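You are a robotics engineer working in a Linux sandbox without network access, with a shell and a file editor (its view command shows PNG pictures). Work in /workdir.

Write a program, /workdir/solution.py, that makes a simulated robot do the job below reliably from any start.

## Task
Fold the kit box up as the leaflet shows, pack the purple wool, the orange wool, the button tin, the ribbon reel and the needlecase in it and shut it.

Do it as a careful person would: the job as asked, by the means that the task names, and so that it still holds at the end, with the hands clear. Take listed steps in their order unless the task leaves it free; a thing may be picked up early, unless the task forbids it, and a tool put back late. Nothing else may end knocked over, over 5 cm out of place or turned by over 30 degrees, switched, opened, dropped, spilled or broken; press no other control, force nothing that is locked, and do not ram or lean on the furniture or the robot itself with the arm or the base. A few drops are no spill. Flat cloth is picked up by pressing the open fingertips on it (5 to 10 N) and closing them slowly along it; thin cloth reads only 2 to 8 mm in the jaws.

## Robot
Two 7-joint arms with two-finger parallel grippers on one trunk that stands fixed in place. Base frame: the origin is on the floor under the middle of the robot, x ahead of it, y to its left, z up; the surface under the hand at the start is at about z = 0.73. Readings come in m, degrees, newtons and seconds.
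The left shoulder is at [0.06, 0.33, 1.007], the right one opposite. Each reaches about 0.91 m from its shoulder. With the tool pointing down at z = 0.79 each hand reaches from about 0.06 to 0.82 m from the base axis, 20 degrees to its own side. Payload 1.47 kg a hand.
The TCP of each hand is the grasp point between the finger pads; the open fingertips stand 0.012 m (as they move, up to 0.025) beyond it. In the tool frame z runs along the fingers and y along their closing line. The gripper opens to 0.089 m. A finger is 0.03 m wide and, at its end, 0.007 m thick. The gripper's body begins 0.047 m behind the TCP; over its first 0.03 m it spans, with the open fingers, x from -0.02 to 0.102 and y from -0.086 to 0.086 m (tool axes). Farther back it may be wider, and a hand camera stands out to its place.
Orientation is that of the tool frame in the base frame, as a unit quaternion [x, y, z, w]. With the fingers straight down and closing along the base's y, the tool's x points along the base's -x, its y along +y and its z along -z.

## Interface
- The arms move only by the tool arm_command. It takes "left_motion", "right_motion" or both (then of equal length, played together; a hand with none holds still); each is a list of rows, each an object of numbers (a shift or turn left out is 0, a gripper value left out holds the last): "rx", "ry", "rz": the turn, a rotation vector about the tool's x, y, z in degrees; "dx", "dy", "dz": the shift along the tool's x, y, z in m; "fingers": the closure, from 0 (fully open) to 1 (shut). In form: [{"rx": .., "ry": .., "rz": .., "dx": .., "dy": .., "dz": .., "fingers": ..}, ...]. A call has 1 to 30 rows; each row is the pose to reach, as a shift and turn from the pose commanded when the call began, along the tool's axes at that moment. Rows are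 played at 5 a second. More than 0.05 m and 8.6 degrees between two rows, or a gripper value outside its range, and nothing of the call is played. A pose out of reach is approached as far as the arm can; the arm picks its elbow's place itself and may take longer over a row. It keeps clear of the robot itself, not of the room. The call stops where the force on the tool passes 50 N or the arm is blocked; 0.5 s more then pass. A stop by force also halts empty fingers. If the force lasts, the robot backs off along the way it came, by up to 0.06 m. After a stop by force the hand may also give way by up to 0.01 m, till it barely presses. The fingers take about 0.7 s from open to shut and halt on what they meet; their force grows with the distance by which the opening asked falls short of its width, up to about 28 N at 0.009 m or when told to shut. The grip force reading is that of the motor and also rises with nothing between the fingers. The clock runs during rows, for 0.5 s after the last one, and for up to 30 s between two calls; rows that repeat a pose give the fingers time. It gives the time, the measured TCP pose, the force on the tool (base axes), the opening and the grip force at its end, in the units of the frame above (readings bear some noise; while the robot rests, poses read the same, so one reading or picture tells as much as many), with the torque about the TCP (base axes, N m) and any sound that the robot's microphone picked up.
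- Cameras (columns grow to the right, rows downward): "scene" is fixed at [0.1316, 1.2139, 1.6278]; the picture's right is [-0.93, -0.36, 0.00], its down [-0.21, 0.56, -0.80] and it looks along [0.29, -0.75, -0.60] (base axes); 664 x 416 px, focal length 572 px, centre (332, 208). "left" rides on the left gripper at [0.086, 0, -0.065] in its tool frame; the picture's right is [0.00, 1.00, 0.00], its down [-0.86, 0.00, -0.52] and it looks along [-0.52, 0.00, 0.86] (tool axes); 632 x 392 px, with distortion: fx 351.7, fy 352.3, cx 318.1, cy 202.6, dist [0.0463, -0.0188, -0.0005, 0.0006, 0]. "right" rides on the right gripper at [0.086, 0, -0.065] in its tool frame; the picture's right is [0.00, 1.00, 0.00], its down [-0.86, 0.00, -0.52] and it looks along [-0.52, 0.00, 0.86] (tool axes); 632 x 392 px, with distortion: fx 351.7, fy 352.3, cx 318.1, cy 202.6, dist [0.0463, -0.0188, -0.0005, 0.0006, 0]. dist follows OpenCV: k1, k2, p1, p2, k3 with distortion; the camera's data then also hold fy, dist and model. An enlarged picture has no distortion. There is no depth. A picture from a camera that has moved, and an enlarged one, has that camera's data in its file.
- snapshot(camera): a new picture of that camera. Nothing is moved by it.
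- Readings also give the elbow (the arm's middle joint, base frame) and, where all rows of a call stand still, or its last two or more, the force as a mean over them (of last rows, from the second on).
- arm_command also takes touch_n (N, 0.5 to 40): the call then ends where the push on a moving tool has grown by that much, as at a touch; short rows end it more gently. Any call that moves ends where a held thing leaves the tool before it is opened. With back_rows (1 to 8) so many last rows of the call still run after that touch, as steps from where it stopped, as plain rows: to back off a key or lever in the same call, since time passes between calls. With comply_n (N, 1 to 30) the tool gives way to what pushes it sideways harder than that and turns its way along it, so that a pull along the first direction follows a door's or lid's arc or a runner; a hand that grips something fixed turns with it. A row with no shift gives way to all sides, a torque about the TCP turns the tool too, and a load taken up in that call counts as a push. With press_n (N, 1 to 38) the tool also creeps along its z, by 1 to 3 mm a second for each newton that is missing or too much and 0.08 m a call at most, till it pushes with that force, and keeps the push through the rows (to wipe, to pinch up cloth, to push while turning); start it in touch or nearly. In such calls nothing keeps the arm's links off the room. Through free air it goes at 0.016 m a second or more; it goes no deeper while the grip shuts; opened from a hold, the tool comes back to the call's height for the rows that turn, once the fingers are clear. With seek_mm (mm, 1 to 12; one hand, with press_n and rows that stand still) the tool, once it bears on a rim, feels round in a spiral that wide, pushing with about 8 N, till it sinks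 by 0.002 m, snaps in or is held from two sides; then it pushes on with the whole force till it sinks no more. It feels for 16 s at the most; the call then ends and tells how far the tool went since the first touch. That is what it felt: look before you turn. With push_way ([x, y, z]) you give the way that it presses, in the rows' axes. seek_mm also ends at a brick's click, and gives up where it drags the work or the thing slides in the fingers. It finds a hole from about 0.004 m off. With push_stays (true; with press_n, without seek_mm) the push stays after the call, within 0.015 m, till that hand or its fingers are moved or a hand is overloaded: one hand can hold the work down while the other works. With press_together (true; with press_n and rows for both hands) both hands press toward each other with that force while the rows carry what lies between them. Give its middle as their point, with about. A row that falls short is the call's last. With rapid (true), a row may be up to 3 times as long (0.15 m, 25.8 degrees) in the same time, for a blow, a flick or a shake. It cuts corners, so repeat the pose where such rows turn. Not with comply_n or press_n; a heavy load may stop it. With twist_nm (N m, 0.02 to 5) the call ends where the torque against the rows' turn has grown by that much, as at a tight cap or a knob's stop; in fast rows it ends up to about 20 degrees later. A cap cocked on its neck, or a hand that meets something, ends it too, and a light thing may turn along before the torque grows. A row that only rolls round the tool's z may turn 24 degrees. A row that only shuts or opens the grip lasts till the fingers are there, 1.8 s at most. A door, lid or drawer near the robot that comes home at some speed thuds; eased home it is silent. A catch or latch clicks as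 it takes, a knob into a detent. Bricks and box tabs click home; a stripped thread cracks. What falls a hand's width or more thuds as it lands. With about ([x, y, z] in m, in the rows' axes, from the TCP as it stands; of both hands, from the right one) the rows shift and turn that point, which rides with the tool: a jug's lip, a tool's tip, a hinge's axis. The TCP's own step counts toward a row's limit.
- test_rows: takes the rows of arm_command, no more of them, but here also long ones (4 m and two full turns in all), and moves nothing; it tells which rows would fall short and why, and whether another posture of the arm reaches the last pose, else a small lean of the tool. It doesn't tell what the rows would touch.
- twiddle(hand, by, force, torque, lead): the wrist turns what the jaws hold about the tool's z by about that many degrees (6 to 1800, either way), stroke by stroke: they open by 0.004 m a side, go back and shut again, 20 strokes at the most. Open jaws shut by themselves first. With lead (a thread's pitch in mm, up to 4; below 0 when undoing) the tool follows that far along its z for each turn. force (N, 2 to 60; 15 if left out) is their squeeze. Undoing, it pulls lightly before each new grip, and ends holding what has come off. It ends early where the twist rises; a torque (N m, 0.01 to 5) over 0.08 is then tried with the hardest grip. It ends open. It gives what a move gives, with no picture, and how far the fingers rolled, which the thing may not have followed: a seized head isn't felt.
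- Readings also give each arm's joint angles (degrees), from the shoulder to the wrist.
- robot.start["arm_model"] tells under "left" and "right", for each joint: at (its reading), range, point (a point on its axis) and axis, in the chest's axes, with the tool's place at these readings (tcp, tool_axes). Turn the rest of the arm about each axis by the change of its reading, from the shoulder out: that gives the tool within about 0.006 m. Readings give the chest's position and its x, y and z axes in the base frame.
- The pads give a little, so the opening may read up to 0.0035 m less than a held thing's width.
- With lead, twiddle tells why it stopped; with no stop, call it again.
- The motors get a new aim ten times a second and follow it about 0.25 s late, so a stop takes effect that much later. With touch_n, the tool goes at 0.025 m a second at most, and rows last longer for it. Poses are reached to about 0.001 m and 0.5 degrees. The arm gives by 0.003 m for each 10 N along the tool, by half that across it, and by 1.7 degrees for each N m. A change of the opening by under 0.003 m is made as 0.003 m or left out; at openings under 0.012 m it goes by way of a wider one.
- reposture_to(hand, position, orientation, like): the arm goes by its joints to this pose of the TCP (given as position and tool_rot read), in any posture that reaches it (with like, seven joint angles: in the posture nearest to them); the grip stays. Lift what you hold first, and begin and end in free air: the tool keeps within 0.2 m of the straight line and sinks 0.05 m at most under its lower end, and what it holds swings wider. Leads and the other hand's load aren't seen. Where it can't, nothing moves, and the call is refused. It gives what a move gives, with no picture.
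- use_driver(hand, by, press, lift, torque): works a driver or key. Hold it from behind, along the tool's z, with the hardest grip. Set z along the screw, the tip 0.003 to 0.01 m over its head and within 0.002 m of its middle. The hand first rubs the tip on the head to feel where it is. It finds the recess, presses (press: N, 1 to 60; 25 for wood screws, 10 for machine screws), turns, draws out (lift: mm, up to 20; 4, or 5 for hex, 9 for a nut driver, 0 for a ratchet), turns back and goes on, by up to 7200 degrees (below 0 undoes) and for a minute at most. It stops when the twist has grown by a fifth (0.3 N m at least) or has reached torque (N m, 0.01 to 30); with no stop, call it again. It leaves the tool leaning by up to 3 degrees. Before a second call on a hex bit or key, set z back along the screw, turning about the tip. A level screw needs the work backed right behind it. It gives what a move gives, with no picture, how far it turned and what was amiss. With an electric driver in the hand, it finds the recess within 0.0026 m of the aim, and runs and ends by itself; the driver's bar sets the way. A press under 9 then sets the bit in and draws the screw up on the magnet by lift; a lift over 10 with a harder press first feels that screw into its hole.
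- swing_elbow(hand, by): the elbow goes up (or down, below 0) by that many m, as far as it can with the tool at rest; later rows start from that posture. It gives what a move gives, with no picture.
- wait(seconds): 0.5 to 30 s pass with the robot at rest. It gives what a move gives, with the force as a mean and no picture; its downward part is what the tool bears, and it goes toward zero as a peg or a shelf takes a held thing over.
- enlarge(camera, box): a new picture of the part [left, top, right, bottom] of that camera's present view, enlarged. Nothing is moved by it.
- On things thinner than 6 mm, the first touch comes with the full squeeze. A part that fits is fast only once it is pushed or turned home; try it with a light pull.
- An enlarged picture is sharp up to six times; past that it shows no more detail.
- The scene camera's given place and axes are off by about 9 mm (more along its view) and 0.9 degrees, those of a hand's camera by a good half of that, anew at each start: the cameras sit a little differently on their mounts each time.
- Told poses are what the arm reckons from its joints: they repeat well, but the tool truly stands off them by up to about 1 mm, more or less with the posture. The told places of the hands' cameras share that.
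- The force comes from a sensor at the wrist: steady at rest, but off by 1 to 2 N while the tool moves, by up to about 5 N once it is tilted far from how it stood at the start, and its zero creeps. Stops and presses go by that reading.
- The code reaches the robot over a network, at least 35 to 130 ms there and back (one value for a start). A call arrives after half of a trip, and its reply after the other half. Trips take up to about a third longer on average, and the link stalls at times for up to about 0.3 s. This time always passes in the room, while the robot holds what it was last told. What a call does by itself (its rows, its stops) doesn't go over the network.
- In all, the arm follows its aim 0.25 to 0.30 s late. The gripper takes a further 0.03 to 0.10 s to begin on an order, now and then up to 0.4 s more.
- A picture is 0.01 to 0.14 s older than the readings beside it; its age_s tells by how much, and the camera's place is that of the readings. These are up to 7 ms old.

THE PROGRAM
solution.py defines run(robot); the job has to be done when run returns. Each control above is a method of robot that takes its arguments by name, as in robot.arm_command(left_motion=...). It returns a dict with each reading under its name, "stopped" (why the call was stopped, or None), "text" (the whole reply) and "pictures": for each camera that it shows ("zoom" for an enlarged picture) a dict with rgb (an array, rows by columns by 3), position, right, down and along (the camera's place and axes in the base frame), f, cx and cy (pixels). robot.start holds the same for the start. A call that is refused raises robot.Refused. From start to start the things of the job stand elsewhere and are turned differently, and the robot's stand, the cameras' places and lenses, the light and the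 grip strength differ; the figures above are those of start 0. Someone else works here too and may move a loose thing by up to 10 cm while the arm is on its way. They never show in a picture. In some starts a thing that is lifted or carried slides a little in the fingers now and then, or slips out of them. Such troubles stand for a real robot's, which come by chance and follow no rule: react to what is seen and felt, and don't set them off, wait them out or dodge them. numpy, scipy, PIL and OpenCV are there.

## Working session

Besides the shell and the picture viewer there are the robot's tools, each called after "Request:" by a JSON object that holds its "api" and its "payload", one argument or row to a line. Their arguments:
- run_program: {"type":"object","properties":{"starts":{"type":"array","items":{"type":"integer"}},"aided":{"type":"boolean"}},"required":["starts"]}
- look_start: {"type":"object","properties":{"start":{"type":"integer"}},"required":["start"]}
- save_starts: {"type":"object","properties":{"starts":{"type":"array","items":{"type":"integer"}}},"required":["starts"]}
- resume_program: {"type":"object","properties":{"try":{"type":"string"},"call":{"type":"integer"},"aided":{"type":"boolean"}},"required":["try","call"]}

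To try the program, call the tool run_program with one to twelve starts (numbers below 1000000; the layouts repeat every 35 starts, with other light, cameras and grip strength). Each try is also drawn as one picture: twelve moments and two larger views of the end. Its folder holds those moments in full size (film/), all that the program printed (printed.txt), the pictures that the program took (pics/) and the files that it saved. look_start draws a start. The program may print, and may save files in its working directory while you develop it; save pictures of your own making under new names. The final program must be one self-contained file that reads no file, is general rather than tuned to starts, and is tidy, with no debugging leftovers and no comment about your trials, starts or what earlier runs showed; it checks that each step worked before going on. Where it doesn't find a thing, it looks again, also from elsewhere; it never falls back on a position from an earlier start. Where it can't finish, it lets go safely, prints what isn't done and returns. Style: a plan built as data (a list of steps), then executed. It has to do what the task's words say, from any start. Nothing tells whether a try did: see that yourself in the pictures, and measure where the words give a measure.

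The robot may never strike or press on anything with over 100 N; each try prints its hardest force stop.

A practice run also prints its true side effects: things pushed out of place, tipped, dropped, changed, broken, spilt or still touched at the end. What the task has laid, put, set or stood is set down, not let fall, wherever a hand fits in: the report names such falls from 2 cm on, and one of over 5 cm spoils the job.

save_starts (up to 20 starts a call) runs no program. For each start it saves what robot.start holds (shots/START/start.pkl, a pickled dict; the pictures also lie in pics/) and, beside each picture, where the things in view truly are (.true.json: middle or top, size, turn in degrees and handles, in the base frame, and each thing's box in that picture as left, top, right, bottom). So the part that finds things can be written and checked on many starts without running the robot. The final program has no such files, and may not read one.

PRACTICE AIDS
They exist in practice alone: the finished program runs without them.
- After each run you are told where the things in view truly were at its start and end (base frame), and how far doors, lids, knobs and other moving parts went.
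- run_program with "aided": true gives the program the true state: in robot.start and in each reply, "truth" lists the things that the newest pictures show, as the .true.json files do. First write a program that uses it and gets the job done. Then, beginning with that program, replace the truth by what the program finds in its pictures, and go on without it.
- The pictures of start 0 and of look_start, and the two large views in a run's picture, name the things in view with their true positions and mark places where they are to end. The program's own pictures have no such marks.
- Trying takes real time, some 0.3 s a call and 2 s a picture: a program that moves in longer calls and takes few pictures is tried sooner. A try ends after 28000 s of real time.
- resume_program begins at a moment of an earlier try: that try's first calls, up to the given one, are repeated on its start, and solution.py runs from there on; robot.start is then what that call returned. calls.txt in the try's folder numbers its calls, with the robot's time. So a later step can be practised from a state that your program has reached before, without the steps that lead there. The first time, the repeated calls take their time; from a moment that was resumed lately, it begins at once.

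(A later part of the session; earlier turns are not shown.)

Request:
{"api": "run_program", "payload": {
  "starts": [17516,17872,18228,18579,18930,19281,19632,19983,20334,20650,21001,21352]
}}

```text
start 17516: the program ran to its end; ended at 933 s after 516 calls; force stops 0; side effects: none; picture: runs/120_start17516/film.png
truly, at the start (base frame, m): kit box middle [0.57, 0.187, 0.731], turned 30.0 degrees; purple wool middle [0.53, -0.093, 0.739], turned 173.0 degrees; kit box inside top [0.569, 0.189, 0.733], turned 30.0 degrees; orange wool middle [0.803, -0.264, 0.739], turned 130.0 degrees; button tin middle [0.715, -0.093, 0.739], turned -111.0 degrees; ribbon reel middle [0.611, -0.195, 0.738], turned -128.0 degrees; needlecase middle [0.869, -0.177, 0.738], turned 90.0 degrees; kit box left side middle [0.465, 0.127, 0.731], turned to 0.0 degrees (shut 90.0, open 0.0); kit box left back ear middle [0.415, 0.214, 0.731], turned to 0.0 degrees (shut 90.0, open 0.0); kit box left front ear middle [0.516, 0.038, 0.731], turned to -0.0 degrees (shut 90.0, open 0.0); kit box back wall middle [0.52, 0.275, 0.731], turned to -0.0 degrees (shut 90.0, open 0.0); kit box front wall middle [0.621, 0.1, 0.731], turned to -0.0 degrees (shut 90.0, open 0.0); kit box wall top middle [0.635, 0.075, 0.731], turned to -0.0 degrees (shut 90.0, open 0.0); kit box left lid wing middle [0.374, 0.306, 0.731], turned to 0.0 degrees (shut 90.0, open 0.0); kit box inner wall middle [0.648, 0.052, 0.731], turned to -0.0 degrees (shut 90.0, open 0.0); kit box lid middle [0.472, 0.358, 0.731], turned to 0.0 degrees (shut 90.0, open 0.0)
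truly, at the end (base frame, m): kit box middle [0.48, 0.166, 0.731], turned -4.0 degrees; purple wool middle [0.428, 0.14, 0.742], turned 87.0 degrees; kit box inside top [0.48, 0.167, 0.733], turned -4.0 degrees; button tin middle [0.508, 0.204, 0.742], turned 97.0 degrees; kit box left back ear middle [0.416, 0.244, 0.756], turned to 89.4 degrees (shut 90.0, open 0.0); kit box back wall middle [0.485, 0.243, 0.756], turned to 87.4 degrees (shut 90.0, open 0.0); kit box left lid wing middle [0.388, 0.176, 0.761], turned to 89.9 degrees (shut 90.0, open 0.0); kit box lid middle [0.48, 0.173, 0.78], turned to 92.9 degrees (shut 90.0, open 0.0); kit box left side middle [0.384, 0.172, 0.756], turned to 89.9 degrees (shut 90.0, open 0.0); kit box right back ear middle [0.554, 0.234, 0.756], turned to 89.4 degrees (shut 90.0, open 0.0); kit box wall top middle [0.475, 0.092, 0.781], turned to 87.9 degrees (shut 90.0, open 0.0); kit box front wall middle [0.475, 0.089, 0.756], turned to 89.4 degrees (shut 90.0, open 0.0); kit box left front ear middle [0.408, 0.097, 0.756], turned to 89.6 degrees (shut 90.0, open 0.0); kit box inner wall middle [0.475, 0.096, 0.757], turned to 91.3 degrees (shut 90.0, open 0.0); kit box lid flap middle [0.476, 0.101, 0.76], turned to 86.8 degrees (shut 90.0, open 0.0); heddle block middle [0.5, 0.69, 0.75], turned -90.0 degrees
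truly, parts that move: kit box left side turns from 90 (shut) to 0 (open) degrees: 0 at the start, 0 to 161.6 on the way, 89.9 at the end; kit box left back ear turns from 90 (shut) to 0 (open) degrees: 0 at the start, -78.9 to 152.1 on the way, 89.4 at the end; kit box left front ear turns from 90 (shut) to 0 (open) degrees: -0 at the start, -78.9 to 153.8 on the way, 89.6 at the end; kit box back wall turns from 90 (shut) to 0 (open) degrees: -0 at the start, -0 to 90.5 on the way, 87.4 at the end; kit box front wall turns from 90 (shut) to 0 (open) degrees: -0 at the start, -0 to 90.6 on the way, 89.4 at the end; kit box wall top turns from 90 (shut) to 0 (open) degrees: -0 at the start, -0 to 98.4 on the way, 87.9 at the end; kit box left lid wing turns from 90 (shut) to 0 (open) degrees: 0 at the start, 0 to 172 on the way, 89.9 at the end; kit box inner wall turns from 90 (shut) to 0 (open) degrees: -0 at the start, -0 to 109.1 on the way, 91.3 at the end
fold the left wing: the crease stands at -6 degrees
pack the button tin: the button tin is not in the grip
pack the ribbon reel: the ribbon reel is not in the grip
The box is folded, packed and shut.

start 17872: the program ran to its end; ended at 936 s after 519 calls; force stops 0; side effects: none; picture: runs/120_start17872/film.png
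truly, at the start (base frame, m): kit box middle [0.61, 0.131, 0.731], turned -2.0 degrees; purple wool middle [0.822, -0.216, 0.739], turned 102.0 degrees; kit box inside top [0.61, 0.133, 0.733], turned -2.0 degrees; orange wool middle [0.523, -0.156, 0.739], turned -173.0 degrees; button tin middle [0.607, -0.154, 0.739], turned -57.0 degrees; ribbon reel middle [0.639, -0.255, 0.738], turned 100.0 degrees; needlecase middle [0.425, -0.055, 0.738], turned -155.0 degrees; kit box left side middle [0.489, 0.136, 0.731], turned to 0.0 degrees (shut 90.0, open 0.0); kit box left front ear middle [0.485, 0.033, 0.731], turned to -0.0 degrees (shut 90.0, open 0.0); kit box front wall middle [0.606, 0.03, 0.731], turned to -0.0 degrees (shut 90.0, open 0.0); kit box wall top middle [0.605, 0.002, 0.731], turned to -0.0 degrees (shut 90.0, open 0.0); kit box inner wall middle [0.604, -0.026, 0.731], turned to -0.0 degrees (shut 90.0, open 0.0); kit box left back ear middle [0.493, 0.236, 0.731], turned to 0.0 degrees (shut 90.0, open 0.0); kit box back wall middle [0.614, 0.232, 0.731], turned to -0.0 degrees (shut 90.0, open 0.0); kit box right side middle [0.731, 0.126, 0.731], turned to 0.0 degrees (shut 90.0, open 0.0); kit box right front ear middle [0.727, 0.024, 0.731], turned to -0.0 degrees (shut 90.0, open 0.0)
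truly, at the end (base frame, m): kit box middle [0.482, 0.161, 0.731], turned -5.0 degrees; kit box inside top [0.482, 0.163, 0.733], turned -5.0 degrees; kit box left back ear middle [0.419, 0.24, 0.756], turned to 89.4 degrees (shut 90.0, open 0.0); kit box back wall middle [0.488, 0.239, 0.756], turned to 87.5 degrees (shut 90.0, open 0.0); kit box left lid wing middle [0.39, 0.173, 0.76], turned to 89.1 degrees (shut 90.0, open 0.0); kit box left side middle [0.385, 0.169, 0.756], turned to 89.8 degrees (shut 90.0, open 0.0); kit box lid middle [0.482, 0.168, 0.778], turned to 94.2 degrees (shut 90.0, open 0.0); kit box right back ear middle [0.556, 0.229, 0.756], turned to 89.4 degrees (shut 90.0, open 0.0); kit box wall top middle [0.476, 0.088, 0.781], turned to 88.8 degrees (shut 90.0, open 0.0); kit box front wall middle [0.476, 0.085, 0.756], turned to 89.4 degrees (shut 90.0, open 0.0); kit box left front ear middle [0.409, 0.093, 0.756], turned to 89.6 degrees (shut 90.0, open 0.0); kit box inner wall middle [0.476, 0.092, 0.757], turned to 90.4 degrees (shut 90.0, open 0.0); kit box lid flap middle [0.476, 0.096, 0.756], turned to 85.5 degrees (shut 90.0, open 0.0); heddle block middle [0.5, 0.69, 0.75], turned -90.0 degrees; kit box right front ear middle [0.543, 0.083, 0.756], turned to 89.6 degrees (shut 90.0, open 0.0); kit box right lid wing middle [0.574, 0.158, 0.76], turned to 88.9 degrees (shut 90.0, open 0.0)
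truly, parts that move: kit box left side turns from 90 (shut) to 0 (open) degrees: 0 at the start, 0 to 161.6 on the way, 89.8 at the end; kit box left front ear turns from 90 (shut) to 0 (open) degrees: -0 at the start, -78.9 to 152 on the way, 89.6 at the end; kit box front wall turns from 90 (shut) to 0 (open) degrees: -0 at the start, -0 to 90.6 on the way, 89.4 at the end; kit box wall top turns from 90 (shut) to 0 (open) degrees: -0 at the start, -0 to 98.5 on the way, 88.8 at the end; kit box inner wall turns from 90 (shut) to 0 (open) degrees: -0 at the start, -0 to 109.6 on the way, 90.4 at the end; kit box left back ear turns from 90 (shut) to 0 (open) degrees: 0 at the start, -78.9 to 149.9 on the way, 89.4 at the end; kit box back wall turns from 90 (shut) to 0 (open) degrees: -0 at the start, -0.1 to 90.5 on the way, 87.5 at the end; kit box right side turns from 90 (shut) to 0 (open) degrees: 0 at the start, 0 to 161.2 on the way, 89.9 at the end
raise the right side: the crease stands at 24 degrees
fold the left wing: the crease stands at -3 degrees
The box is folded, packed and shut.

start 18228: the program ran to its end; ended at 855 s after 452 calls; force stops 0; side effects: none; picture: runs/120_start18228/film.png
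truly, at the start (base frame, m): kit box middle [0.594, 0.217, 0.731], turned 13.0 degrees; purple wool middle [0.625, -0.236, 0.739], turned -47.0 degrees; kit box inside top [0.593, 0.218, 0.733], turned 13.0 degrees; orange wool middle [0.497, -0.06, 0.739], turned 86.0 degrees; button tin middle [0.52, -0.182, 0.739], turned 99.0 degrees; ribbon reel middle [0.725, -0.184, 0.738], turned -45.0 degrees; needlecase middle [0.809, -0.18, 0.738], turned 82.0 degrees; kit box left side middle [0.476, 0.189, 0.731], turned to 0.0 degrees (shut 90.0, open 0.0); kit box left back ear middle [0.453, 0.288, 0.731], turned to 0.0 degrees (shut 90.0, open 0.0); kit box left front ear middle [0.499, 0.09, 0.731], turned to -0.0 degrees (shut 90.0, open 0.0); kit box back wall middle [0.571, 0.315, 0.731], turned to -0.0 degrees (shut 90.0, open 0.0); kit box left lid wing middle [0.441, 0.387, 0.731], turned to 0.0 degrees (shut 90.0, open 0.0); kit box front wall middle [0.616, 0.118, 0.731], turned to -0.0 degrees (shut 90.0, open 0.0); kit box wall top middle [0.623, 0.091, 0.731], turned to -0.0 degrees (shut 90.0, open 0.0); kit box lid middle [0.55, 0.409, 0.731], turned to 0.0 degrees (shut 90.0, open 0.0); kit box inner wall middle [0.629, 0.064, 0.731], turned to -0.0 degrees (shut 90.0, open 0.0)
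truly, at the end (base frame, m): kit box middle [0.481, 0.167, 0.731], turned -4.0 degrees; kit box inside top [0.481, 0.169, 0.733], turned -4.0 degrees; kit box left back ear middle [0.417, 0.245, 0.756], turned to 89.4 degrees (shut 90.0, open 0.0); kit box back wall middle [0.486, 0.245, 0.756], turned to 87.5 degrees (shut 90.0, open 0.0); kit box left lid wing middle [0.389, 0.177, 0.761], turned to 89.7 degrees (shut 90.0, open 0.0); kit box lid middle [0.481, 0.174, 0.779], turned to 93.4 degrees (shut 90.0, open 0.0); kit box left side middle [0.384, 0.173, 0.756], turned to 89.9 degrees (shut 90.0, open 0.0); kit box right back ear middle [0.554, 0.236, 0.756], turned to 89.4 degrees (shut 90.0, open 0.0); kit box wall top middle [0.476, 0.094, 0.781], turned to 89.8 degrees (shut 90.0, open 0.0); kit box front wall middle [0.476, 0.09, 0.756], turned to 89.4 degrees (shut 90.0, open 0.0); kit box left front ear middle [0.409, 0.098, 0.756], turned to 89.6 degrees (shut 90.0, open 0.0); kit box inner wall middle [0.476, 0.097, 0.756], turned to 89.4 degrees (shut 90.0, open 0.0); kit box lid flap middle [0.476, 0.102, 0.758], turned to 86.3 degrees (shut 90.0, open 0.0); kit box right front ear middle [0.543, 0.089, 0.756], turned to 89.6 degrees (shut 90.0, open 0.0); kit box right lid wing middle [0.573, 0.165, 0.761], turned to 89.5 degrees (shut 90.0, open 0.0); kit box right side middle [0.577, 0.161, 0.756], turned to 89.9 degrees (shut 90.0, open 0.0)
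truly, parts that move: kit box left side turns from 90 (shut) to 0 (open) degrees: 0 at the start, -0.1 to 161.6 on the way, 89.9 at the end; kit box left back ear turns from 90 (shut) to 0 (open) degrees: 0 at the start, -78.8 to 150.7 on the way, 89.4 at the end; kit box left front ear turns from 90 (shut) to 0 (open) degrees: -0 at the start, -78.8 to 152.8 on the way, 89.6 at the end; kit box back wall turns from 90 (shut) to 0 (open) degrees: -0 at the start, -0.1 to 90.5 on the way, 87.5 at the end; kit box left lid wing turns from 90 (shut) to 0 (open) degrees: 0 at the start, 0 to 172 on the way, 89.7 at the end; kit box front wall turns from 90 (shut) to 0 (open) degrees: -0 at the start, -0 to 90.6 on the way, 89.4 at the end; kit box wall top turns from 90 (shut) to 0 (open) degrees: -0 at the start, -0 to 98.4 on the way, 89.8 at the end; kit box lid turns from 90 (shut) to 0 (open) degrees: 0 at the start, -2.8 to 93.4 on the way, 93.4 at the end
The box is folded, packed and shut.

start 18579: the program ran to its end; ended at 889 s after 470 calls; force stops 0; side effects: none; picture: runs/120_start18579/film.png
truly, at the start (base frame, m): kit box middle [0.629, 0.279, 0.731], turned 50.0 degrees; purple wool middle [0.614, 0.053, 0.739], turned 176.0 degrees; kit box inside top [0.627, 0.281, 0.733], turned 50.0 degrees; orange wool middle [0.532, -0.011, 0.739], turned -171.0 degrees; button tin middle [0.663, -0.11, 0.739], turned -169.0 degrees; ribbon reel middle [0.774, -0.018, 0.738], turned 151.0 degrees; needlecase middle [0.677, -0.029, 0.738], turned 15.0 degrees; kit box left lid wing middle [0.404, 0.324, 0.731], turned to 0.0 degrees (shut 90.0, open 0.0); kit box left back ear middle [0.474, 0.252, 0.731], turned to 0.0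 degrees (shut 90.0, open 0.0); kit box lid middle [0.478, 0.407, 0.731], turned to 0.0 degrees (shut 90.0, open 0.0); kit box back wall middle [0.551, 0.345, 0.731], turned to -0.0 degrees (shut 90.0, open 0.0); kit box lid flap middle [0.408, 0.466, 0.731], turned to 0.0 degrees (shut 90.0, open 0.0); kit box left side middle [0.55, 0.187, 0.731], turned to 0.0 degrees (shut 90.0, open 0.0); kit box right lid wing middle [0.547, 0.493, 0.731], turned to 0.0 degrees (shut 90.0, open 0.0); kit box right back ear middle [0.63, 0.437, 0.731], turned to 0.0 degrees (shut 90.0, open 0.0); kit box left front ear middle [0.629, 0.121, 0.731], turned to -0.0 degrees (shut 90.0, open 0.0)
truly, at the end (base frame, m): kit box middle [0.48, 0.163, 0.731], turned -4.0 degrees; kit box inside top [0.48, 0.165, 0.733], turned -4.0 degrees; button tin middle [0.505, 0.202, 0.742], turned 76.0 degrees; ribbon reel middle [0.439, 0.203, 0.741], turned 34.0 degrees; needlecase middle [0.534, 0.139, 0.741], turned -94.0 degrees; kit box left back ear middle [0.416, 0.241, 0.756], turned to 89.4 degrees (shut 90.0, open 0.0); kit box back wall middle [0.485, 0.241, 0.756], turned to 87.4 degrees (shut 90.0, open 0.0); kit box left lid wing middle [0.388, 0.174, 0.761], turned to 89.7 degrees (shut 90.0, open 0.0); kit box lid middle [0.48, 0.171, 0.78], turned to 93.1 degrees (shut 90.0, open 0.0); kit box left side middle [0.383, 0.17, 0.756], turned to 89.8 degrees (shut 90.0, open 0.0); kit box right back ear middle [0.553, 0.232, 0.756], turned to 89.4 degrees (shut 90.0, open 0.0); kit box wall top middle [0.475, 0.09, 0.781], turned to 88.3 degrees (shut 90.0, open 0.0); kit box front wall middle [0.475, 0.087, 0.756], turned to 89.4 degrees (shut 90.0, open 0.0); kit box left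 front ear middle [0.408, 0.095, 0.756], turned to 89.6 degrees (shut 90.0, open 0.0); kit box inner wall middle [0.475, 0.094, 0.757], turned to 90.8 degrees (shut 90.0, open 0.0); kit box lid flap middle [0.475, 0.098, 0.759], turned to 86.5 degrees (shut 90.0, open 0.0)
truly, parts that move: kit box left lid wing turns from 90 (shut) to 0 (open) degrees: 0 at the start, 0 to 172 on the way, 89.7 at the end; kit box left back ear turns from 90 (shut) to 0 (open) degrees: 0 at the start, -78.9 to 149.7 on the way, 89.4 at the end; kit box lid turns from 90 (shut) to 0 (open) degrees: 0 at the start, -1.8 to 93.1 on the way, 93.1 at the end; kit box back wall turns from 90 (shut) to 0 (open) degrees: -0 at the start, -0 to 90.5 on the way, 87.4 at the end; kit box lid flap turns from 90 (shut) to 0 (open) degrees: 0 at the start, -0.8 to 118.5 on the way, 86.5 at the end; kit box left side turns from 90 (shut) to 0 (open) degrees: 0 at the start, 0 to 161.5 on the way, 89.8 at the end; kit box right lid wing turns from 90 (shut) to 0 (open) degrees: 0 at the start, 0 to 172 on the way, 89.5 at the end; kit box right back ear turns from 90 (shut) to 0 (open) degrees: 0 at the start, -78.9 to 151.7 on the way, 89.4 at the end
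The box is folded, packed and shut.

start 18930: the program ran to its end; ended at 934 s after 491 calls; force stops 0; side effects: none; picture: runs/120_start18930/film.png
truly, at the start (base frame, m): kit box middle [0.628, 0.341, 0.731], turned 18.0 degrees; purple wool middle [0.495, 0.123, 0.739], turned 26.0 degrees; kit box inside top [0.628, 0.342, 0.733], turned 18.0 degrees; orange wool middle [0.67, 0.028, 0.739], turned 109.0 degrees; button tin middle [0.538, -0.004, 0.739], turned 9.0 degrees; ribbon reel middle [0.785, 0.03, 0.738], turned -176.0 degrees; needlecase middle [0.702, -0.064, 0.738], turned 65.0 degrees; kit box left side middle [0.513, 0.304, 0.731], turned to 0.0 degrees (shut 90.0, open 0.0); kit box left back ear middle [0.482, 0.4, 0.731], turned to 0.0 degrees (shut 90.0, open 0.0); kit box back wall middle [0.597, 0.437, 0.731], turned to -0.0 degrees (shut 90.0, open 0.0); kit box left front ear middle [0.544, 0.206, 0.731], turned to -0.0 degrees (shut 90.0, open 0.0); kit box front wall middle [0.659, 0.244, 0.731], turned to -0.0 degrees (shut 90.0, open 0.0); kit box wall top middle [0.668, 0.218, 0.731], turned to -0.0 degrees (shut 90.0, open 0.0); kit box inner wall middle [0.676, 0.192, 0.731], turned to -0.0 degrees (shut 90.0, open 0.0); kit box right side middle [0.744, 0.378, 0.731], turned to 0.0 degrees (shut 90.0, open 0.0); kit box left lid wing middle [0.462, 0.498, 0.731], turned to 0.0 degrees (shut 90.0, open 0.0)
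truly, at the end (base frame, m): kit box middle [0.48, 0.169, 0.731], turned -3.0 degrees; kit box inside top [0.481, 0.171, 0.733], turned -3.0 degrees; orange wool middle [0.486, 0.14, 0.742], turned 88.0 degrees; button tin middle [0.506, 0.209, 0.742], turned -119.0 degrees; ribbon reel middle [0.44, 0.21, 0.741], turned 64.0 degrees; needlecase middle [0.534, 0.147, 0.741], turned -93.0 degrees; kit box left back ear middle [0.415, 0.246, 0.756], turned to 89.4 degrees (shut 90.0, open 0.0); kit box back wall middle [0.484, 0.247, 0.756], turned to 87.4 degrees (shut 90.0, open 0.0); kit box left lid wing middle [0.389, 0.178, 0.762], turned to 89.4 degrees (shut 90.0, open 0.0); kit box lid middle [0.481, 0.176, 0.78], turned to 92.7 degrees (shut 90.0, open 0.0); kit box left side middle [0.384, 0.174, 0.756], turned to 89.9 degrees (shut 90.0, open 0.0); kit box right back ear middle [0.553, 0.239, 0.756], turned to 89.4 degrees (shut 90.0, open 0.0); kit box wall top middle [0.477, 0.095, 0.781], turned to 90.4 degrees (shut 90.0, open 0.0); kit box front wall middle [0.477, 0.092, 0.756], turned to 89.4 degrees (shut 90.0, open 0.0); kit box left front ear middle [0.41, 0.099, 0.756], turned to 89.6 degrees (shut 90.0, open 0.0); kit box inner wall middle [0.477, 0.099, 0.756], turned to 88.7 degrees (shut 90.0, open 0.0)
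truly, parts that move: kit box left side turns from 90 (shut) to 0 (open) degrees: 0 at the start, 0 to 161.4 on the way, 89.9 at the end; kit box left back ear turns from 90 (shut) to 0 (open) degrees: 0 at the start, -78.9 to 153.7 on the way, 89.4 at the end; kit box back wall turns from 90 (shut) to 0 (open) degrees: -0 at the start, -0.1 to 90.5 on the way, 87.4 at the end; kit box left front ear turns from 90 (shut) to 0 (open) degrees: -0 at the start, -78.9 to 154.8 on the way, 89.6 at the end; kit box front wall turns from 90 (shut) to 0 (open) degrees: -0 at the start, -0 to 90.6 on the way, 89.4 at the end; kit box wall top turns from 90 (shut) to 0 (open) degrees: -0 at the start, -0 to 98 on the way, 90.4 at the end; kit box inner wall turns from 90 (shut) to 0 (open) degrees: -0 at the start, -0 to 109.5 on the way, 88.7 at the end; kit box right side turns from 90 (shut) to 0 (open) degrees: 0 at the start, 0 to 161.5 on the way, 89.9 at the end
pack the purple wool: the purple wool is not in the grip
The box is folded, packed and shut.

start 19281: the program ran to its end; ended at 835 s after 462 calls; force stops 0; side effects: none; picture: runs/120_start19281/film.png
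truly, at the start (base frame, m): kit box middle [0.542, 0.173, 0.731], turned -9.0 degrees; purple wool middle [0.663, -0.231, 0.739], turned -154.0 degrees; kit box inside top [0.542, 0.175, 0.733], turned -9.0 degrees; orange wool middle [0.558, -0.1, 0.739], turned 34.0 degrees; button tin middle [0.712, -0.144, 0.739], turned 148.0 degrees; ribbon reel middle [0.898, -0.157, 0.738], turned 34.0 degrees; needlecase middle [0.406, -0.138, 0.738], turned -177.0 degrees; kit box left side middle [0.422, 0.192, 0.731], turned to 0.0 degrees (shut 90.0, open 0.0); kit box left front ear middle [0.406, 0.091, 0.731], turned to -0.0 degrees (shut 90.0, open 0.0); kit box left back ear middle [0.438, 0.291, 0.731], turned to 0.0 degrees (shut 90.0, open 0.0); kit box front wall middle [0.526, 0.073, 0.731], turned to -0.0 degrees (shut 90.0, open 0.0); kit box wall top middle [0.522, 0.046, 0.731], turned to -0.0 degrees (shut 90.0, open 0.0); kit box inner wall middle [0.517, 0.019, 0.731], turned to -0.0 degrees (shut 90.0, open 0.0); kit box back wall middle [0.557, 0.273, 0.731], turned to -0.0 degrees (shut 90.0, open 0.0); kit box left lid wing middle [0.463, 0.388, 0.731], turned to 0.0 degrees (shut 90.0, open 0.0); kit box right side middle [0.661, 0.154, 0.731], turned to 0.0 degrees (shut 90.0, open 0.0)
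truly, at the end (base frame, m): kit box middle [0.482, 0.165, 0.731], turned -4.0 degrees; kit box inside top [0.482, 0.167, 0.733], turned -4.0 degrees; orange wool middle [0.488, 0.138, 0.742], turned -94.0 degrees; kit box left back ear middle [0.419, 0.244, 0.756], turned to 89.4 degrees (shut 90.0, open 0.0); kit box back wall middle [0.488, 0.243, 0.756], turned to 87.5 degrees (shut 90.0, open 0.0); kit box left lid wing middle [0.391, 0.177, 0.76], turned to 89.4 degrees (shut 90.0, open 0.0); kit box lid middle [0.483, 0.173, 0.779], turned to 93.6 degrees (shut 90.0, open 0.0); kit box left side middle [0.386, 0.173, 0.756], turned to 89.9 degrees (shut 90.0, open 0.0); kit box right back ear middle [0.556, 0.234, 0.756], turned to 89.5 degrees (shut 90.0, open 0.0); kit box wall top middle [0.477, 0.092, 0.781], turned to 88.3 degrees (shut 90.0, open 0.0); kit box front wall middle [0.477, 0.089, 0.756], turned to 89.4 degrees (shut 90.0, open 0.0); kit box left front ear middle [0.41, 0.097, 0.756], turned to 89.6 degrees (shut 90.0, open 0.0); kit box inner wall middle [0.477, 0.096, 0.757], turned to 90.9 degrees (shut 90.0, open 0.0); kit box lid flap middle [0.478, 0.1, 0.758], turned to 86.1 degrees (shut 90.0, open 0.0); kit box right front ear middle [0.544, 0.087, 0.756], turned to 89.6 degrees (shut 90.0, open 0.0); kit box right lid wing middle [0.575, 0.163, 0.76], turned to 89.0 degrees (shut 90.0, open 0.0)
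truly, parts that move: kit box left side turns from 90 (shut) to 0 (open) degrees: 0 at the start, 0 to 161.7 on the way, 89.9 at the end; kit box left front ear turns from 90 (shut) to 0 (open) degrees: -0 at the start, -78.9 to 151.5 on the way, 89.6 at the end; kit box left back ear turns from 90 (shut) to 0 (open) degrees: 0 at the start, -78.9 to 150.9 on the way, 89.4 at the end; kit box front wall turns from 90 (shut) to 0 (open) degrees: -0 at the start, -0 to 90.6 on the way, 89.4 at the end; kit box wall top turns from 90 (shut) to 0 (open) degrees: -0 at the start, -0 to 98.8 on the way, 88.3 at the end; kit box inner wall turns from 90 (shut) to 0 (open) degrees: -0 at the start, -0 to 110.3 on the way, 90.9 at the end; kit box back wall turns from 90 (shut) to 0 (open) degrees: -0 at the start, -0 to 90.5 on the way, 87.5 at the end; kit box left lid wing turns from 90 (shut) to 0 (open) degrees: 0 at the start, 0 to 172 on the way, 89.4 at the end
pack the button tin: the button tin is not in the grip
The box is folded, packed and shut.

start 19632: the program ran to its end; ended at 841 s after 451 calls; force stops 0; side effects: none; picture: runs/120_start19632/film.png
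truly, at the start (base frame, m): kit box middle [0.505, 0.195, 0.731], turned 65.0 degrees; purple wool middle [0.507, -0.111, 0.739], turned 56.0 degrees; kit box inside top [0.503, 0.196, 0.733], turned 65.0 degrees; orange wool middle [0.688, -0.152, 0.739], turned -70.0 degrees; button tin middle [0.805, -0.117, 0.739], turned 71.0 degrees; ribbon reel middle [0.737, 0.036, 0.738], turned 70.0 degrees; needlecase middle [0.49, -0.205, 0.738], turned -34.0 degrees; kit box back wall middle [0.413, 0.238, 0.731], turned to -0.0 degrees (shut 90.0, open 0.0); kit box left back ear middle [0.363, 0.127, 0.731], turned to 0.0 degrees (shut 90.0, open 0.0); kit box left side middle [0.454, 0.085, 0.731], turned to 0.0 degrees (shut 90.0, open 0.0); kit box lid middle [0.326, 0.278, 0.731], turned to -0.0 degrees (shut 90.0, open 0.0); kit box left lid wing middle [0.277, 0.178, 0.731], turned to 0.0 degrees (shut 90.0, open 0.0); kit box front wall middle [0.597, 0.153, 0.731], turned to -0.0 degrees (shut 90.0, open 0.0); kit box left front ear middle [0.548, 0.043, 0.731], turned to -0.0 degrees (shut 90.0, open 0.0); kit box right back ear middle [0.464, 0.347, 0.731], turned to 0.0 degrees (shut 90.0, open 0.0); kit box right side middle [0.556, 0.305, 0.731], turned to 0.0 degrees (shut 90.0, open 0.0)
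truly, at the end (base frame, m): kit box middle [0.471, 0.163, 0.731], turned -4.0 degrees; purple wool middle [0.42, 0.14, 0.742], turned -94.0 degrees; kit box inside top [0.471, 0.165, 0.733], turned -4.0 degrees; button tin middle [0.494, 0.202, 0.742], turned -39.0 degrees; kit box left back ear middle [0.407, 0.241, 0.756], turned to 89.4 degrees (shut 90.0, open 0.0); kit box back wall middle [0.476, 0.241, 0.756], turned to 87.4 degrees (shut 90.0, open 0.0); kit box left lid wing middle [0.379, 0.174, 0.761], turned to 89.5 degrees (shut 90.0, open 0.0); kit box lid middle [0.471, 0.17, 0.78], turned to 93.0 degrees (shut 90.0, open 0.0); kit box right back ear middle [0.544, 0.232, 0.756], turned to 89.4 degrees (shut 90.0, open 0.0); kit box left side middle [0.374, 0.17, 0.756], turned to 89.9 degrees (shut 90.0, open 0.0); kit box wall top middle [0.465, 0.09, 0.781], turned to 88.0 degrees (shut 90.0, open 0.0); kit box front wall middle [0.465, 0.086, 0.756], turned to 89.4 degrees (shut 90.0, open 0.0); kit box left front ear middle [0.398, 0.095, 0.756], turned to 89.6 degrees (shut 90.0, open 0.0); kit box inner wall middle [0.466, 0.094, 0.757], turned to 91.1 degrees (shut 90.0, open 0.0); kit box lid flap middle [0.466, 0.098, 0.759], turned to 86.7 degrees (shut 90.0, open 0.0); kit box right front ear middle [0.533, 0.085, 0.756], turned to 89.6 degrees (shut 90.0, open 0.0)
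truly, parts that move: kit box back wall turns from 90 (shut) to 0 (open) degrees: -0 at the start, -0 to 90.5 on the way, 87.4 at the end; kit box left back ear turns from 90 (shut) to 0 (open) degrees: 0 at the start, -78.9 to 153 on the way, 89.4 at the end; kit box left side turns from 90 (shut) to 0 (open) degrees: 0 at the start, 0 to 161.5 on the way, 89.9 at the end; kit box lid turns from 90 (shut) to 0 (open) degrees: -0 at the start, -2.3 to 93 on the way, 93 at the end; kit box left lid wing turns from 90 (shut) to 0 (open) degrees: 0 at the start, 0 to 172 on the way, 89.5 at the end; kit box front wall turns from 90 (shut) to 0 (open) degrees: -0 at the start, -0 to 90.6 on the way, 89.4 at the end; kit box left front ear turns from 90 (shut) to 0 (open) degrees: -0 at the start, -78.9 to 150.3 on the way, 89.6 at the end; kit box right back ear turns from 90 (shut) to 0 (open) degrees: 0 at the start, -78.9 to 151.6 on the way, 89.4 at the end
The box is folded, packed and shut.

start 19983: the program ran to its end; ended at 880 s after 475 calls; force stops 0; side effects: none; picture: runs/120_start19983/film.png
truly, at the start (base frame, m): kit box middle [0.571, 0.224, 0.731], turned 9.0 degrees; purple wool middle [0.679, -0.169, 0.739], turned 37.0 degrees; kit box inside top [0.571, 0.226, 0.733], turned 9.0 degrees; orange wool middle [0.647, -0.02, 0.739], turned -81.0 degrees; button tin middle [0.6, -0.177, 0.739], turned -7.0 degrees; ribbon reel middle [0.886, -0.067, 0.738], turned 176.0 degrees; needlecase middle [0.448, 0.019, 0.738], turned 146.0 degrees; kit box left back ear middle [0.435, 0.304, 0.731], turned to 0.0 degrees (shut 90.0, open 0.0); kit box left side middle [0.451, 0.204, 0.731], turned to 0.0 degrees (shut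 90.0, open 0.0); kit box back wall middle [0.554, 0.324, 0.731], turned to -0.0 degrees (shut 90.0, open 0.0); kit box left lid wing middle [0.429, 0.404, 0.731], turned to 0.0 degrees (shut 90.0, open 0.0); kit box left front ear middle [0.468, 0.103, 0.731], turned to -0.0 degrees (shut 90.0, open 0.0); kit box lid middle [0.539, 0.419, 0.731], turned to 0.0 degrees (shut 90.0, open 0.0); kit box front wall middle [0.588, 0.124, 0.731], turned to -0.0 degrees (shut 90.0, open 0.0); kit box wall top middle [0.592, 0.097, 0.731], turned to -0.0 degrees (shut 90.0, open 0.0); kit box inner wall middle [0.597, 0.07, 0.731], turned to -0.0 degrees (shut 90.0, open 0.0)
truly, at the end (base frame, m): kit box middle [0.477, 0.158, 0.731], turned -4.0 degrees; kit box inside top [0.477, 0.16, 0.733], turned -4.0 degrees; ribbon reel middle [0.436, 0.196, 0.741], turned 64.0 degrees; kit box left back ear middle [0.413, 0.236, 0.756], turned to 89.4 degrees (shut 90.0, open 0.0); kit box back wall middle [0.482, 0.236, 0.756], turned to 87.4 degrees (shut 90.0, open 0.0); kit box left lid wing middle [0.385, 0.169, 0.762], turned to 89.1 degrees (shut 90.0, open 0.0); kit box lid middle [0.478, 0.166, 0.781], turned to 92.2 degrees (shut 90.0, open 0.0); kit box left side middle [0.381, 0.165, 0.756], turned to 90.0 degrees (shut 90.0, open 0.0); kit box right back ear middle [0.551, 0.227, 0.756], turned to 89.5 degrees (shut 90.0, open 0.0); kit box wall top middle [0.472, 0.085, 0.781], turned to 88.1 degrees (shut 90.0, open 0.0); kit box front wall middle [0.472, 0.082, 0.756], turned to 89.4 degrees (shut 90.0, open 0.0); kit box left front ear middle [0.405, 0.09, 0.756], turned to 89.6 degrees (shut 90.0, open 0.0); kit box inner wall middle [0.472, 0.089, 0.757],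 turned to 91.1 degrees (shut 90.0, open 0.0); kit box lid flap middle [0.473, 0.093, 0.761], turned to 87.4 degrees (shut 90.0, open 0.0); kit box right front ear middle [0.539, 0.081, 0.756], turned to 89.6 degrees (shut 90.0, open 0.0); kit box right lid wing middle [0.569, 0.156, 0.762], turned to 89.1 degrees (shut 90.0, open 0.0)
truly, parts that move: kit box left back ear turns from 90 (shut) to 0 (open) degrees: 0 at the start, -78.9 to 152.2 on the way, 89.4 at the end; kit box left side turns from 90 (shut) to 0 (open) degrees: 0 at the start, 0 to 161.6 on the way, 90 at the end; kit box back wall turns from 90 (shut) to 0 (open) degrees: -0 at the start, -0 to 90.5 on the way, 87.4 at the end; kit box left lid wing turns from 90 (shut) to 0 (open) degrees: 0 at the start, 0 to 172 on the way, 89.1 at the end; kit box left front ear turns from 90 (shut) to 0 (open) degrees: -0 at the start, -78.9 to 151 on the way, 89.6 at the end; kit box lid turns from 90 (shut) to 0 (open) degrees: 0 at the start, -2.6 to 92.2 on the way, 92.2 at the end; kit box front wall turns from 90 (shut) to 0 (open) degrees: -0 at the start, -0 to 90.6 on the way, 89.4 at the end; kit box wall top turns from 90 (shut) to 0 (open) degrees: -0 at the start, -0 to 98.7 on the way, 88.1 at the end
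make room for folding: the fingers met something beside the orange wool
The box is folded, packed and shut.

start 20334: the program ran to its end; ended at 849 s after 469 calls; force stops 0; side effects: none; picture: runs/120_start20334/film.png
truly, at the start (base frame, m): kit box middle [0.585, 0.143, 0.731], turned 19.0 degrees; purple wool middle [0.649, -0.204, 0.739], turned 59.0 degrees; kit box inside top [0.584, 0.145, 0.733], turned 19.0 degrees; orange wool middle [0.498, -0.12, 0.739], turned -36.0 degrees; button tin middle [0.751, -0.153, 0.739], turned -39.0 degrees; ribbon reel middle [0.593, -0.116, 0.738], turned 74.0 degrees; needlecase middle [0.815, -0.002, 0.738], turned -62.0 degrees; kit box back wall middle [0.552, 0.239, 0.731], turned to -0.0 degrees (shut 90.0, open 0.0); kit box left side middle [0.47, 0.104, 0.731], turned to 0.0 degrees (shut 90.0, open 0.0); kit box left back ear middle [0.438, 0.199, 0.731], turned to 0.0 degrees (shut 90.0, open 0.0); kit box front wall middle [0.617, 0.047, 0.731], turned to -0.0 degrees (shut 90.0, open 0.0); kit box right side middle [0.699, 0.182, 0.731], turned to 0.0 degrees (shut 90.0, open 0.0); kit box wall top middle [0.626, 0.021, 0.731], turned to -0.0 degrees (shut 90.0, open 0.0); kit box right back ear middle [0.667, 0.277, 0.731], turned to 0.0 degrees (shut 90.0, open 0.0); kit box left front ear middle [0.503, 0.007, 0.731], turned to -0.0 degrees (shut 90.0, open 0.0); kit box lid middle [0.521, 0.33, 0.731], turned to 0.0 degrees (shut 90.0, open 0.0)
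truly, at the end (base frame, m): kit box middle [0.485, 0.159, 0.731], turned -3.0 degrees; kit box inside top [0.485, 0.161, 0.733], turned -3.0 degrees; ribbon reel middle [0.446, 0.199, 0.741], turned -46.0 degrees; needlecase middle [0.541, 0.138, 0.741], turned -94.0 degrees; kit box left back ear middle [0.421, 0.237, 0.756], turned to 89.4 degrees (shut 90.0, open 0.0); kit box back wall middle [0.49, 0.237, 0.756], turned to 87.5 degrees (shut 90.0, open 0.0); kit box left lid wing middle [0.393, 0.169, 0.76], turned to 89.4 degrees (shut 90.0, open 0.0); kit box lid middle [0.485, 0.167, 0.779], turned to 93.8 degrees (shut 90.0, open 0.0); kit box left side middle [0.389, 0.165, 0.756], turned to 89.9 degrees (shut 90.0, open 0.0); kit box right back ear middle [0.558, 0.229, 0.756], turned to 89.4 degrees (shut 90.0, open 0.0); kit box wall top middle [0.481, 0.086, 0.781], turned to 88.4 degrees (shut 90.0, open 0.0); kit box front wall middle [0.481, 0.083, 0.756], turned to 89.4 degrees (shut 90.0, open 0.0); kit box left front ear middle [0.414, 0.09, 0.756], turned to 89.6 degrees (shut 90.0, open 0.0); kit box inner wall middle [0.481, 0.09, 0.757], turned to 90.8 degrees (shut 90.0, open 0.0); kit box lid flap middle [0.481, 0.094, 0.757], turned to 85.9 degrees (shut 90.0, open 0.0); kit box right front ear middle [0.548, 0.082, 0.756], turned to 89.6 degrees (shut 90.0, open 0.0)
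truly, parts that move: kit box back wall turns from 90 (shut) to 0 (open) degrees: -0 at the start, -0 to 90.5 on the way, 87.5 at the end; kit box left side turns from 90 (shut) to 0 (open) degrees: 0 at the start, 0 to 161.6 on the way, 89.9 at the end; kit box left back ear turns from 90 (shut) to 0 (open) degrees: 0 at the start, -78.9 to 152.9 on the way, 89.4 at the end; kit box front wall turns from 90 (shut) to 0 (open) degrees: -0 at the start, -0 to 90.6 on the way, 89.4 at the end; kit box right side turns from 90 (shut) to 0 (open) degrees: 0 at the start, 0 to 161.5 on the way, 89.9 at the end; kit box wall top turns from 90 (shut) to 0 (open) degrees: -0 at the start, -0 to 98.6 on the way, 88.4 at the end; kit box right back ear turns from 90 (shut) to 0 (open) degrees: 0 at the start, -78.9 to 153.6 on the way, 89.4 at the end; kit box left front ear turns from 90 (shut) to 0 (open) degrees: -0 at the start, -78.8 to 150.8 on the way, 89.6 at the end
pack the needlecase: the needlecase is not in the grip
The box is folded, packed and shut.

start 20650: the program ran to its end; ended at 966 s after 511 calls; force stops 0; side effects: none; picture: runs/120_start20650/film.png
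truly, at the start (base frame, m): kit box middle [0.49, 0.285, 0.731], turned -51.0 degrees; purple wool middle [0.818, -0.111, 0.739], turned 170.0 degrees; kit box inside top [0.492, 0.286, 0.733], turned -51.0 degrees; orange wool middle [0.544, 0.045, 0.739], turned -166.0 degrees; button tin middle [0.778, 0.006, 0.739], turned -100.0 degrees; ribbon reel middle [0.631, 0.019, 0.738], turned 132.0 degrees; needlecase middle [0.426, 0.045, 0.738], turned -86.0 degrees; kit box front wall middle [0.411, 0.222, 0.731], turned to -0.0 degrees (shut 90.0, open 0.0); kit box wall top middle [0.39, 0.204, 0.731], turned to -0.0 degrees (shut 90.0, open 0.0); kit box inner wall middle [0.368, 0.187, 0.731], turned to -0.0 degrees (shut 90.0, open 0.0); kit box left front ear middle [0.335, 0.315, 0.731], turned to -0.0 degrees (shut 90.0, open 0.0); kit box right front ear middle [0.486, 0.127, 0.731], turned to -0.0 degrees (shut 90.0, open 0.0); kit box left side middle [0.414, 0.379, 0.731], turned to 0.0 degrees (shut 90.0, open 0.0); kit box right side middle [0.566, 0.191, 0.731], turned to 0.0 degrees (shut 90.0, open 0.0); kit box back wall middle [0.569, 0.348, 0.731], turned to -0.0 degrees (shut 90.0, open 0.0); kit box left back ear middle [0.493, 0.442, 0.731], turned to 0.0 degrees (shut 90.0, open 0.0)
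truly, at the end (base frame, m): kit box middle [0.472, 0.165, 0.731], turned -5.0 degrees; kit box inside top [0.472, 0.166, 0.733], turned -5.0 degrees; orange wool middle [0.477, 0.135, 0.742], turned 87.0 degrees; button tin middle [0.498, 0.203, 0.742], turned 143.0 degrees; ribbon reel middle [0.433, 0.207, 0.741], turned 5.0 degrees; kit box left back ear middle [0.409, 0.244, 0.756], turned to 89.4 degrees (shut 90.0, open 0.0); kit box back wall middle [0.478, 0.242, 0.756], turned to 87.4 degrees (shut 90.0, open 0.0); kit box left lid wing middle [0.38, 0.177, 0.762], turned to 89.6 degrees (shut 90.0, open 0.0); kit box lid middle [0.472, 0.172, 0.781], turned to 92.4 degrees (shut 90.0, open 0.0); kit box left side middle [0.376, 0.173, 0.756], turned to 90.0 degrees (shut 90.0, open 0.0); kit box right back ear middle [0.547, 0.232, 0.756], turned to 89.4 degrees (shut 90.0, open 0.0); kit box wall top middle [0.466, 0.092, 0.781], turned to 89.3 degrees (shut 90.0, open 0.0); kit box front wall middle [0.465, 0.088, 0.756], turned to 89.4 degrees (shut 90.0, open 0.0); kit box left front ear middle [0.399, 0.097, 0.756], turned to 89.6 degrees (shut 90.0, open 0.0); kit box inner wall middle [0.466, 0.095, 0.757], turned to 89.9 degrees (shut 90.0, open 0.0); kit box lid flap middle [0.466, 0.1, 0.761], turned to 87.2 degrees (shut 90.0, open 0.0)
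truly, parts that move: kit box front wall turns from 90 (shut) to 0 (open) degrees: -0 at the start, -0 to 90.6 on the way, 89.4 at the end; kit box wall top turns from 90 (shut) to 0 (open) degrees: -0 at the start, -0.1 to 98.7 on the way, 89.3 at the end; kit box inner wall turns from 90 (shut) to 0 (open) degrees: -0 at the start, -0 to 109 on the way, 89.9 at the end; kit box left front ear turns from 90 (shut) to 0 (open) degrees: -0 at the start, -78.8 to 150.9 on the way, 89.6 at the end; kit box right front ear turns from 90 (shut) to 0 (open) degrees: -0 at the start, -78.9 to 151.7 on the way, 89.6 at the end; kit box left side turns from 90 (shut) to 0 (open) degrees: 0 at the start, 0 to 161.6 on the way, 90 at the end; kit box right side turns from 90 (shut) to 0 (open) degrees: 0 at the start, -0.1 to 161.5 on the way, 89.8 at the end; kit box back wall turns from 90 (shut) to 0 (open) degrees: -0 at the start, -0 to 90.5 on the way, 87.4 at the end
make room for folding: the orange wool is not in the grip
The box is folded, packed and shut.

start 21001: the program ran to its end; ended at 936 s after 509 calls; force stops 0; side effects: none; picture: runs/120_start21001/film.png
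truly, at the start (base frame, m): kit box middle [0.582, 0.168, 0.731], turned -1.0 degrees; purple wool middle [0.721, -0.167, 0.739], turned -151.0 degrees; kit box inside top [0.582, 0.17, 0.733], turned -1.0 degrees; orange wool middle [0.59, -0.181, 0.739], turned 147.0 degrees; button tin middle [0.704, -0.083, 0.739], turned 28.0 degrees; ribbon reel middle [0.859, -0.07, 0.738], turned -125.0 degrees; needlecase middle [0.439, -0.026, 0.738], turned -103.0 degrees; kit box back wall middle [0.584, 0.269, 0.731], turned to -0.0 degrees (shut 90.0, open 0.0); kit box left back ear middle [0.464, 0.272, 0.731], turned to 0.0 degrees (shut 90.0, open 0.0); kit box left side middle [0.461, 0.171, 0.731], turned to 0.0 degrees (shut 90.0, open 0.0); kit box right back ear middle [0.705, 0.266, 0.731], turned to 0.0 degrees (shut 90.0, open 0.0); kit box lid middle [0.587, 0.365, 0.731], turned to 0.0 degrees (shut 90.0, open 0.0); kit box right side middle [0.703, 0.165, 0.731], turned to 0.0 degrees (shut 90.0, open 0.0); kit box front wall middle [0.579, 0.067, 0.731], turned to -0.0 degrees (shut 90.0, open 0.0); kit box left lid wing middle [0.476, 0.371, 0.731], turned to 0.0 degrees (shut 90.0, open 0.0); kit box wall top middle [0.579, 0.039, 0.731], turned to -0.0 degrees (shut 90.0, open 0.0)
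truly, at the end (base frame, m): kit box middle [0.476, 0.166, 0.731], turned -4.0 degrees; kit box inside top [0.476, 0.168, 0.733], turned -4.0 degrees; button tin middle [0.5, 0.203, 0.742], turned -87.0 degrees; ribbon reel middle [0.435, 0.205, 0.741], turned 131.0 degrees; kit box left back ear middle [0.412, 0.244, 0.756], turned to 89.4 degrees (shut 90.0, open 0.0); kit box back wall middle [0.481, 0.244, 0.756], turned to 87.4 degrees (shut 90.0, open 0.0); kit box left lid wing middle [0.385, 0.176, 0.761], turned to 89.4 degrees (shut 90.0, open 0.0); kit box lid middle [0.477, 0.173, 0.78], turned to 92.9 degrees (shut 90.0, open 0.0); kit box left side middle [0.38, 0.173, 0.756], turned to 89.9 degrees (shut 90.0, open 0.0); kit box right back ear middle [0.55, 0.235, 0.756], turned to 89.4 degrees (shut 90.0, open 0.0); kit box wall top middle [0.472, 0.093, 0.781], turned to 90.2 degrees (shut 90.0, open 0.0); kit box front wall middle [0.471, 0.09, 0.756], turned to 89.4 degrees (shut 90.0, open 0.0); kit box left front ear middle [0.404, 0.097, 0.756], turned to 89.6 degrees (shut 90.0, open 0.0); kit box inner wall middle [0.472, 0.097, 0.756], turned to 89.0 degrees (shut 90.0, open 0.0); kit box lid flap middle [0.472, 0.101, 0.759], turned to 86.7 degrees (shut 90.0, open 0.0); kit box right front ear middle [0.539, 0.089, 0.756], turned to 89.6 degrees (shut 90.0, open 0.0)
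truly, parts that move: kit box back wall turns from 90 (shut) to 0 (open) degrees: -0 at the start, -0.1 to 90.5 on the way, 87.4 at the end; kit box left back ear turns from 90 (shut) to 0 (open) degrees: 0 at the start, -78.9 to 152.5 on the way, 89.4 at the end; kit box left side turns from 90 (shut) to 0 (open) degrees: 0 at the start, 0 to 161.6 on the way, 89.9 at the end; kit box right back ear turns from 90 (shut) to 0 (open) degrees: 0 at the start, -78.9 to 148.9 on the way, 89.4 at the end; kit box lid turns from 90 (shut) to 0 (open) degrees: 0 at the start, -2.4 to 92.9 on the way, 92.9 at the end; kit box right side turns from 90 (shut) to 0 (open) degrees: 0 at the start, 0 to 161.4 on the way, 89.6 at the end; kit box front wall turns from 90 (shut) to 0 (open) degrees: -0 at the start, -0 to 90.6 on the way, 89.4 at the end; kit box left lid wing turns from 90 (shut) to 0 (open) degrees: 0 at the start, 0 to 172 on the way, 89.4 at the end
raise the right side: the crease stands at 27 degrees
pack the orange wool: the orange wool is not in the grip
pack the button tin: the button tin is not in the grip
The box is folded, packed and shut.

start 21352: the program ran to its end; ended at 897 s after 478 calls; force stops 0; side effects: none; picture: runs/120_start21352/film.png
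truly, at the start (base frame, m): kit box middle [0.525, 0.236, 0.731], turned 50.0 degrees; purple wool middle [0.468, -0.051, 0.739], turned 132.0 degrees; kit box inside top [0.524, 0.237, 0.733], turned 50.0 degrees; orange wool middle [0.583, 0.0, 0.739], turned -117.0 degrees; button tin middle [0.75, -0.182, 0.739], turned 124.0 degrees; ribbon reel middle [0.706, -0.006, 0.738], turned -78.0 degrees; needlecase middle [0.858, -0.061, 0.738], turned -150.0 degrees; kit box left side middle [0.447, 0.143, 0.731], turned to 0.0 degrees (shut 90.0, open 0.0); kit box left back ear middle [0.37, 0.208, 0.731], turned to 0.0 degrees (shut 90.0, open 0.0); kit box back wall middle [0.447, 0.301, 0.731], turned to -0.0 degrees (shut 90.0, open 0.0); kit box left front ear middle [0.526, 0.077, 0.731], turned to -0.0 degrees (shut 90.0, open 0.0); kit box front wall middle [0.603, 0.171, 0.731], turned to -0.0 degrees (shut 90.0, open 0.0); kit box wall top middle [0.624, 0.153, 0.731], turned to -0.0 degrees (shut 90.0, open 0.0); kit box left lid wing middle [0.3, 0.279, 0.731], turned to 0.0 degrees (shut 90.0, open 0.0); kit box lid middle [0.373, 0.362, 0.731], turned to 0.0 degrees (shut 90.0, open 0.0); kit box inner wall middle [0.645, 0.135, 0.731], turned to -0.0 degrees (shut 90.0, open 0.0)
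truly, at the end (base frame, m): kit box middle [0.472, 0.164, 0.731], turned -3.0 degrees; kit box inside top [0.472, 0.166, 0.733], turned -3.0 degrees; orange wool middle [0.479, 0.137, 0.742], turned 87.0 degrees; needlecase middle [0.527, 0.141, 0.741], turned 87.0 degrees; kit box left back ear middle [0.407, 0.242, 0.756], turned to 89.4 degrees (shut 90.0, open 0.0); kit box back wall middle [0.476, 0.242, 0.756], turned to 87.5 degrees (shut 90.0, open 0.0); kit box left lid wing middle [0.38, 0.174, 0.76], turned to 89.7 degrees (shut 90.0, open 0.0); kit box lid middle [0.472, 0.172, 0.779], turned to 93.7 degrees (shut 90.0, open 0.0); kit box right back ear middle [0.545, 0.234, 0.756], turned to 89.4 degrees (shut 90.0, open 0.0); kit box left side middle [0.375, 0.17, 0.756], turned to 89.9 degrees (shut 90.0, open 0.0); kit box wall top middle [0.468, 0.091, 0.781], turned to 88.1 degrees (shut 90.0, open 0.0); kit box front wall middle [0.468, 0.088, 0.756], turned to 89.4 degrees (shut 90.0, open 0.0); kit box left front ear middle [0.401, 0.095, 0.756], turned to 89.6 degrees (shut 90.0, open 0.0); kit box inner wall middle [0.468, 0.095, 0.757], turned to 91.0 degrees (shut 90.0, open 0.0); kit box lid flap middle [0.468, 0.099, 0.757], turned to 86.0 degrees (shut 90.0, open 0.0); kit box right front ear middle [0.535, 0.088, 0.756], turned to 89.6 degrees (shut 90.0, open 0.0)
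truly, parts that move: kit box left side turns from 90 (shut) to 0 (open) degrees: 0 at the start, 0 to 161.5 on the way, 89.9 at the end; kit box left back ear turns from 90 (shut) to 0 (open) degrees: 0 at the start, -78.9 to 154 on the way, 89.4 at the end; kit box back wall turns from 90 (shut) to 0 (open) degrees: -0 at the start, -0 to 90.5 on the way, 87.5 at the end; kit box left front ear turns from 90 (shut) to 0 (open) degrees: -0 at the start, -78.9 to 151.1 on the way, 89.6 at the end; kit box front wall turns from 90 (shut) to 0 (open) degrees: -0 at the start, -0 to 90.6 on the way, 89.4 at the end; kit box wall top turns from 90 (shut) to 0 (open) degrees: -0 at the start, -0.1 to 97.1 on the way, 88.1 at the end; kit box left lid wing turns from 90 (shut) to 0 (open) degrees: 0 at the start, 0 to 172 on the way, 89.7 at the end; kit box lid turns from 90 (shut) to 0 (open) degrees: 0 at the start, -4.3 to 93.7 on the way, 93.7 at the end
The box is folded, packed and shut.
```

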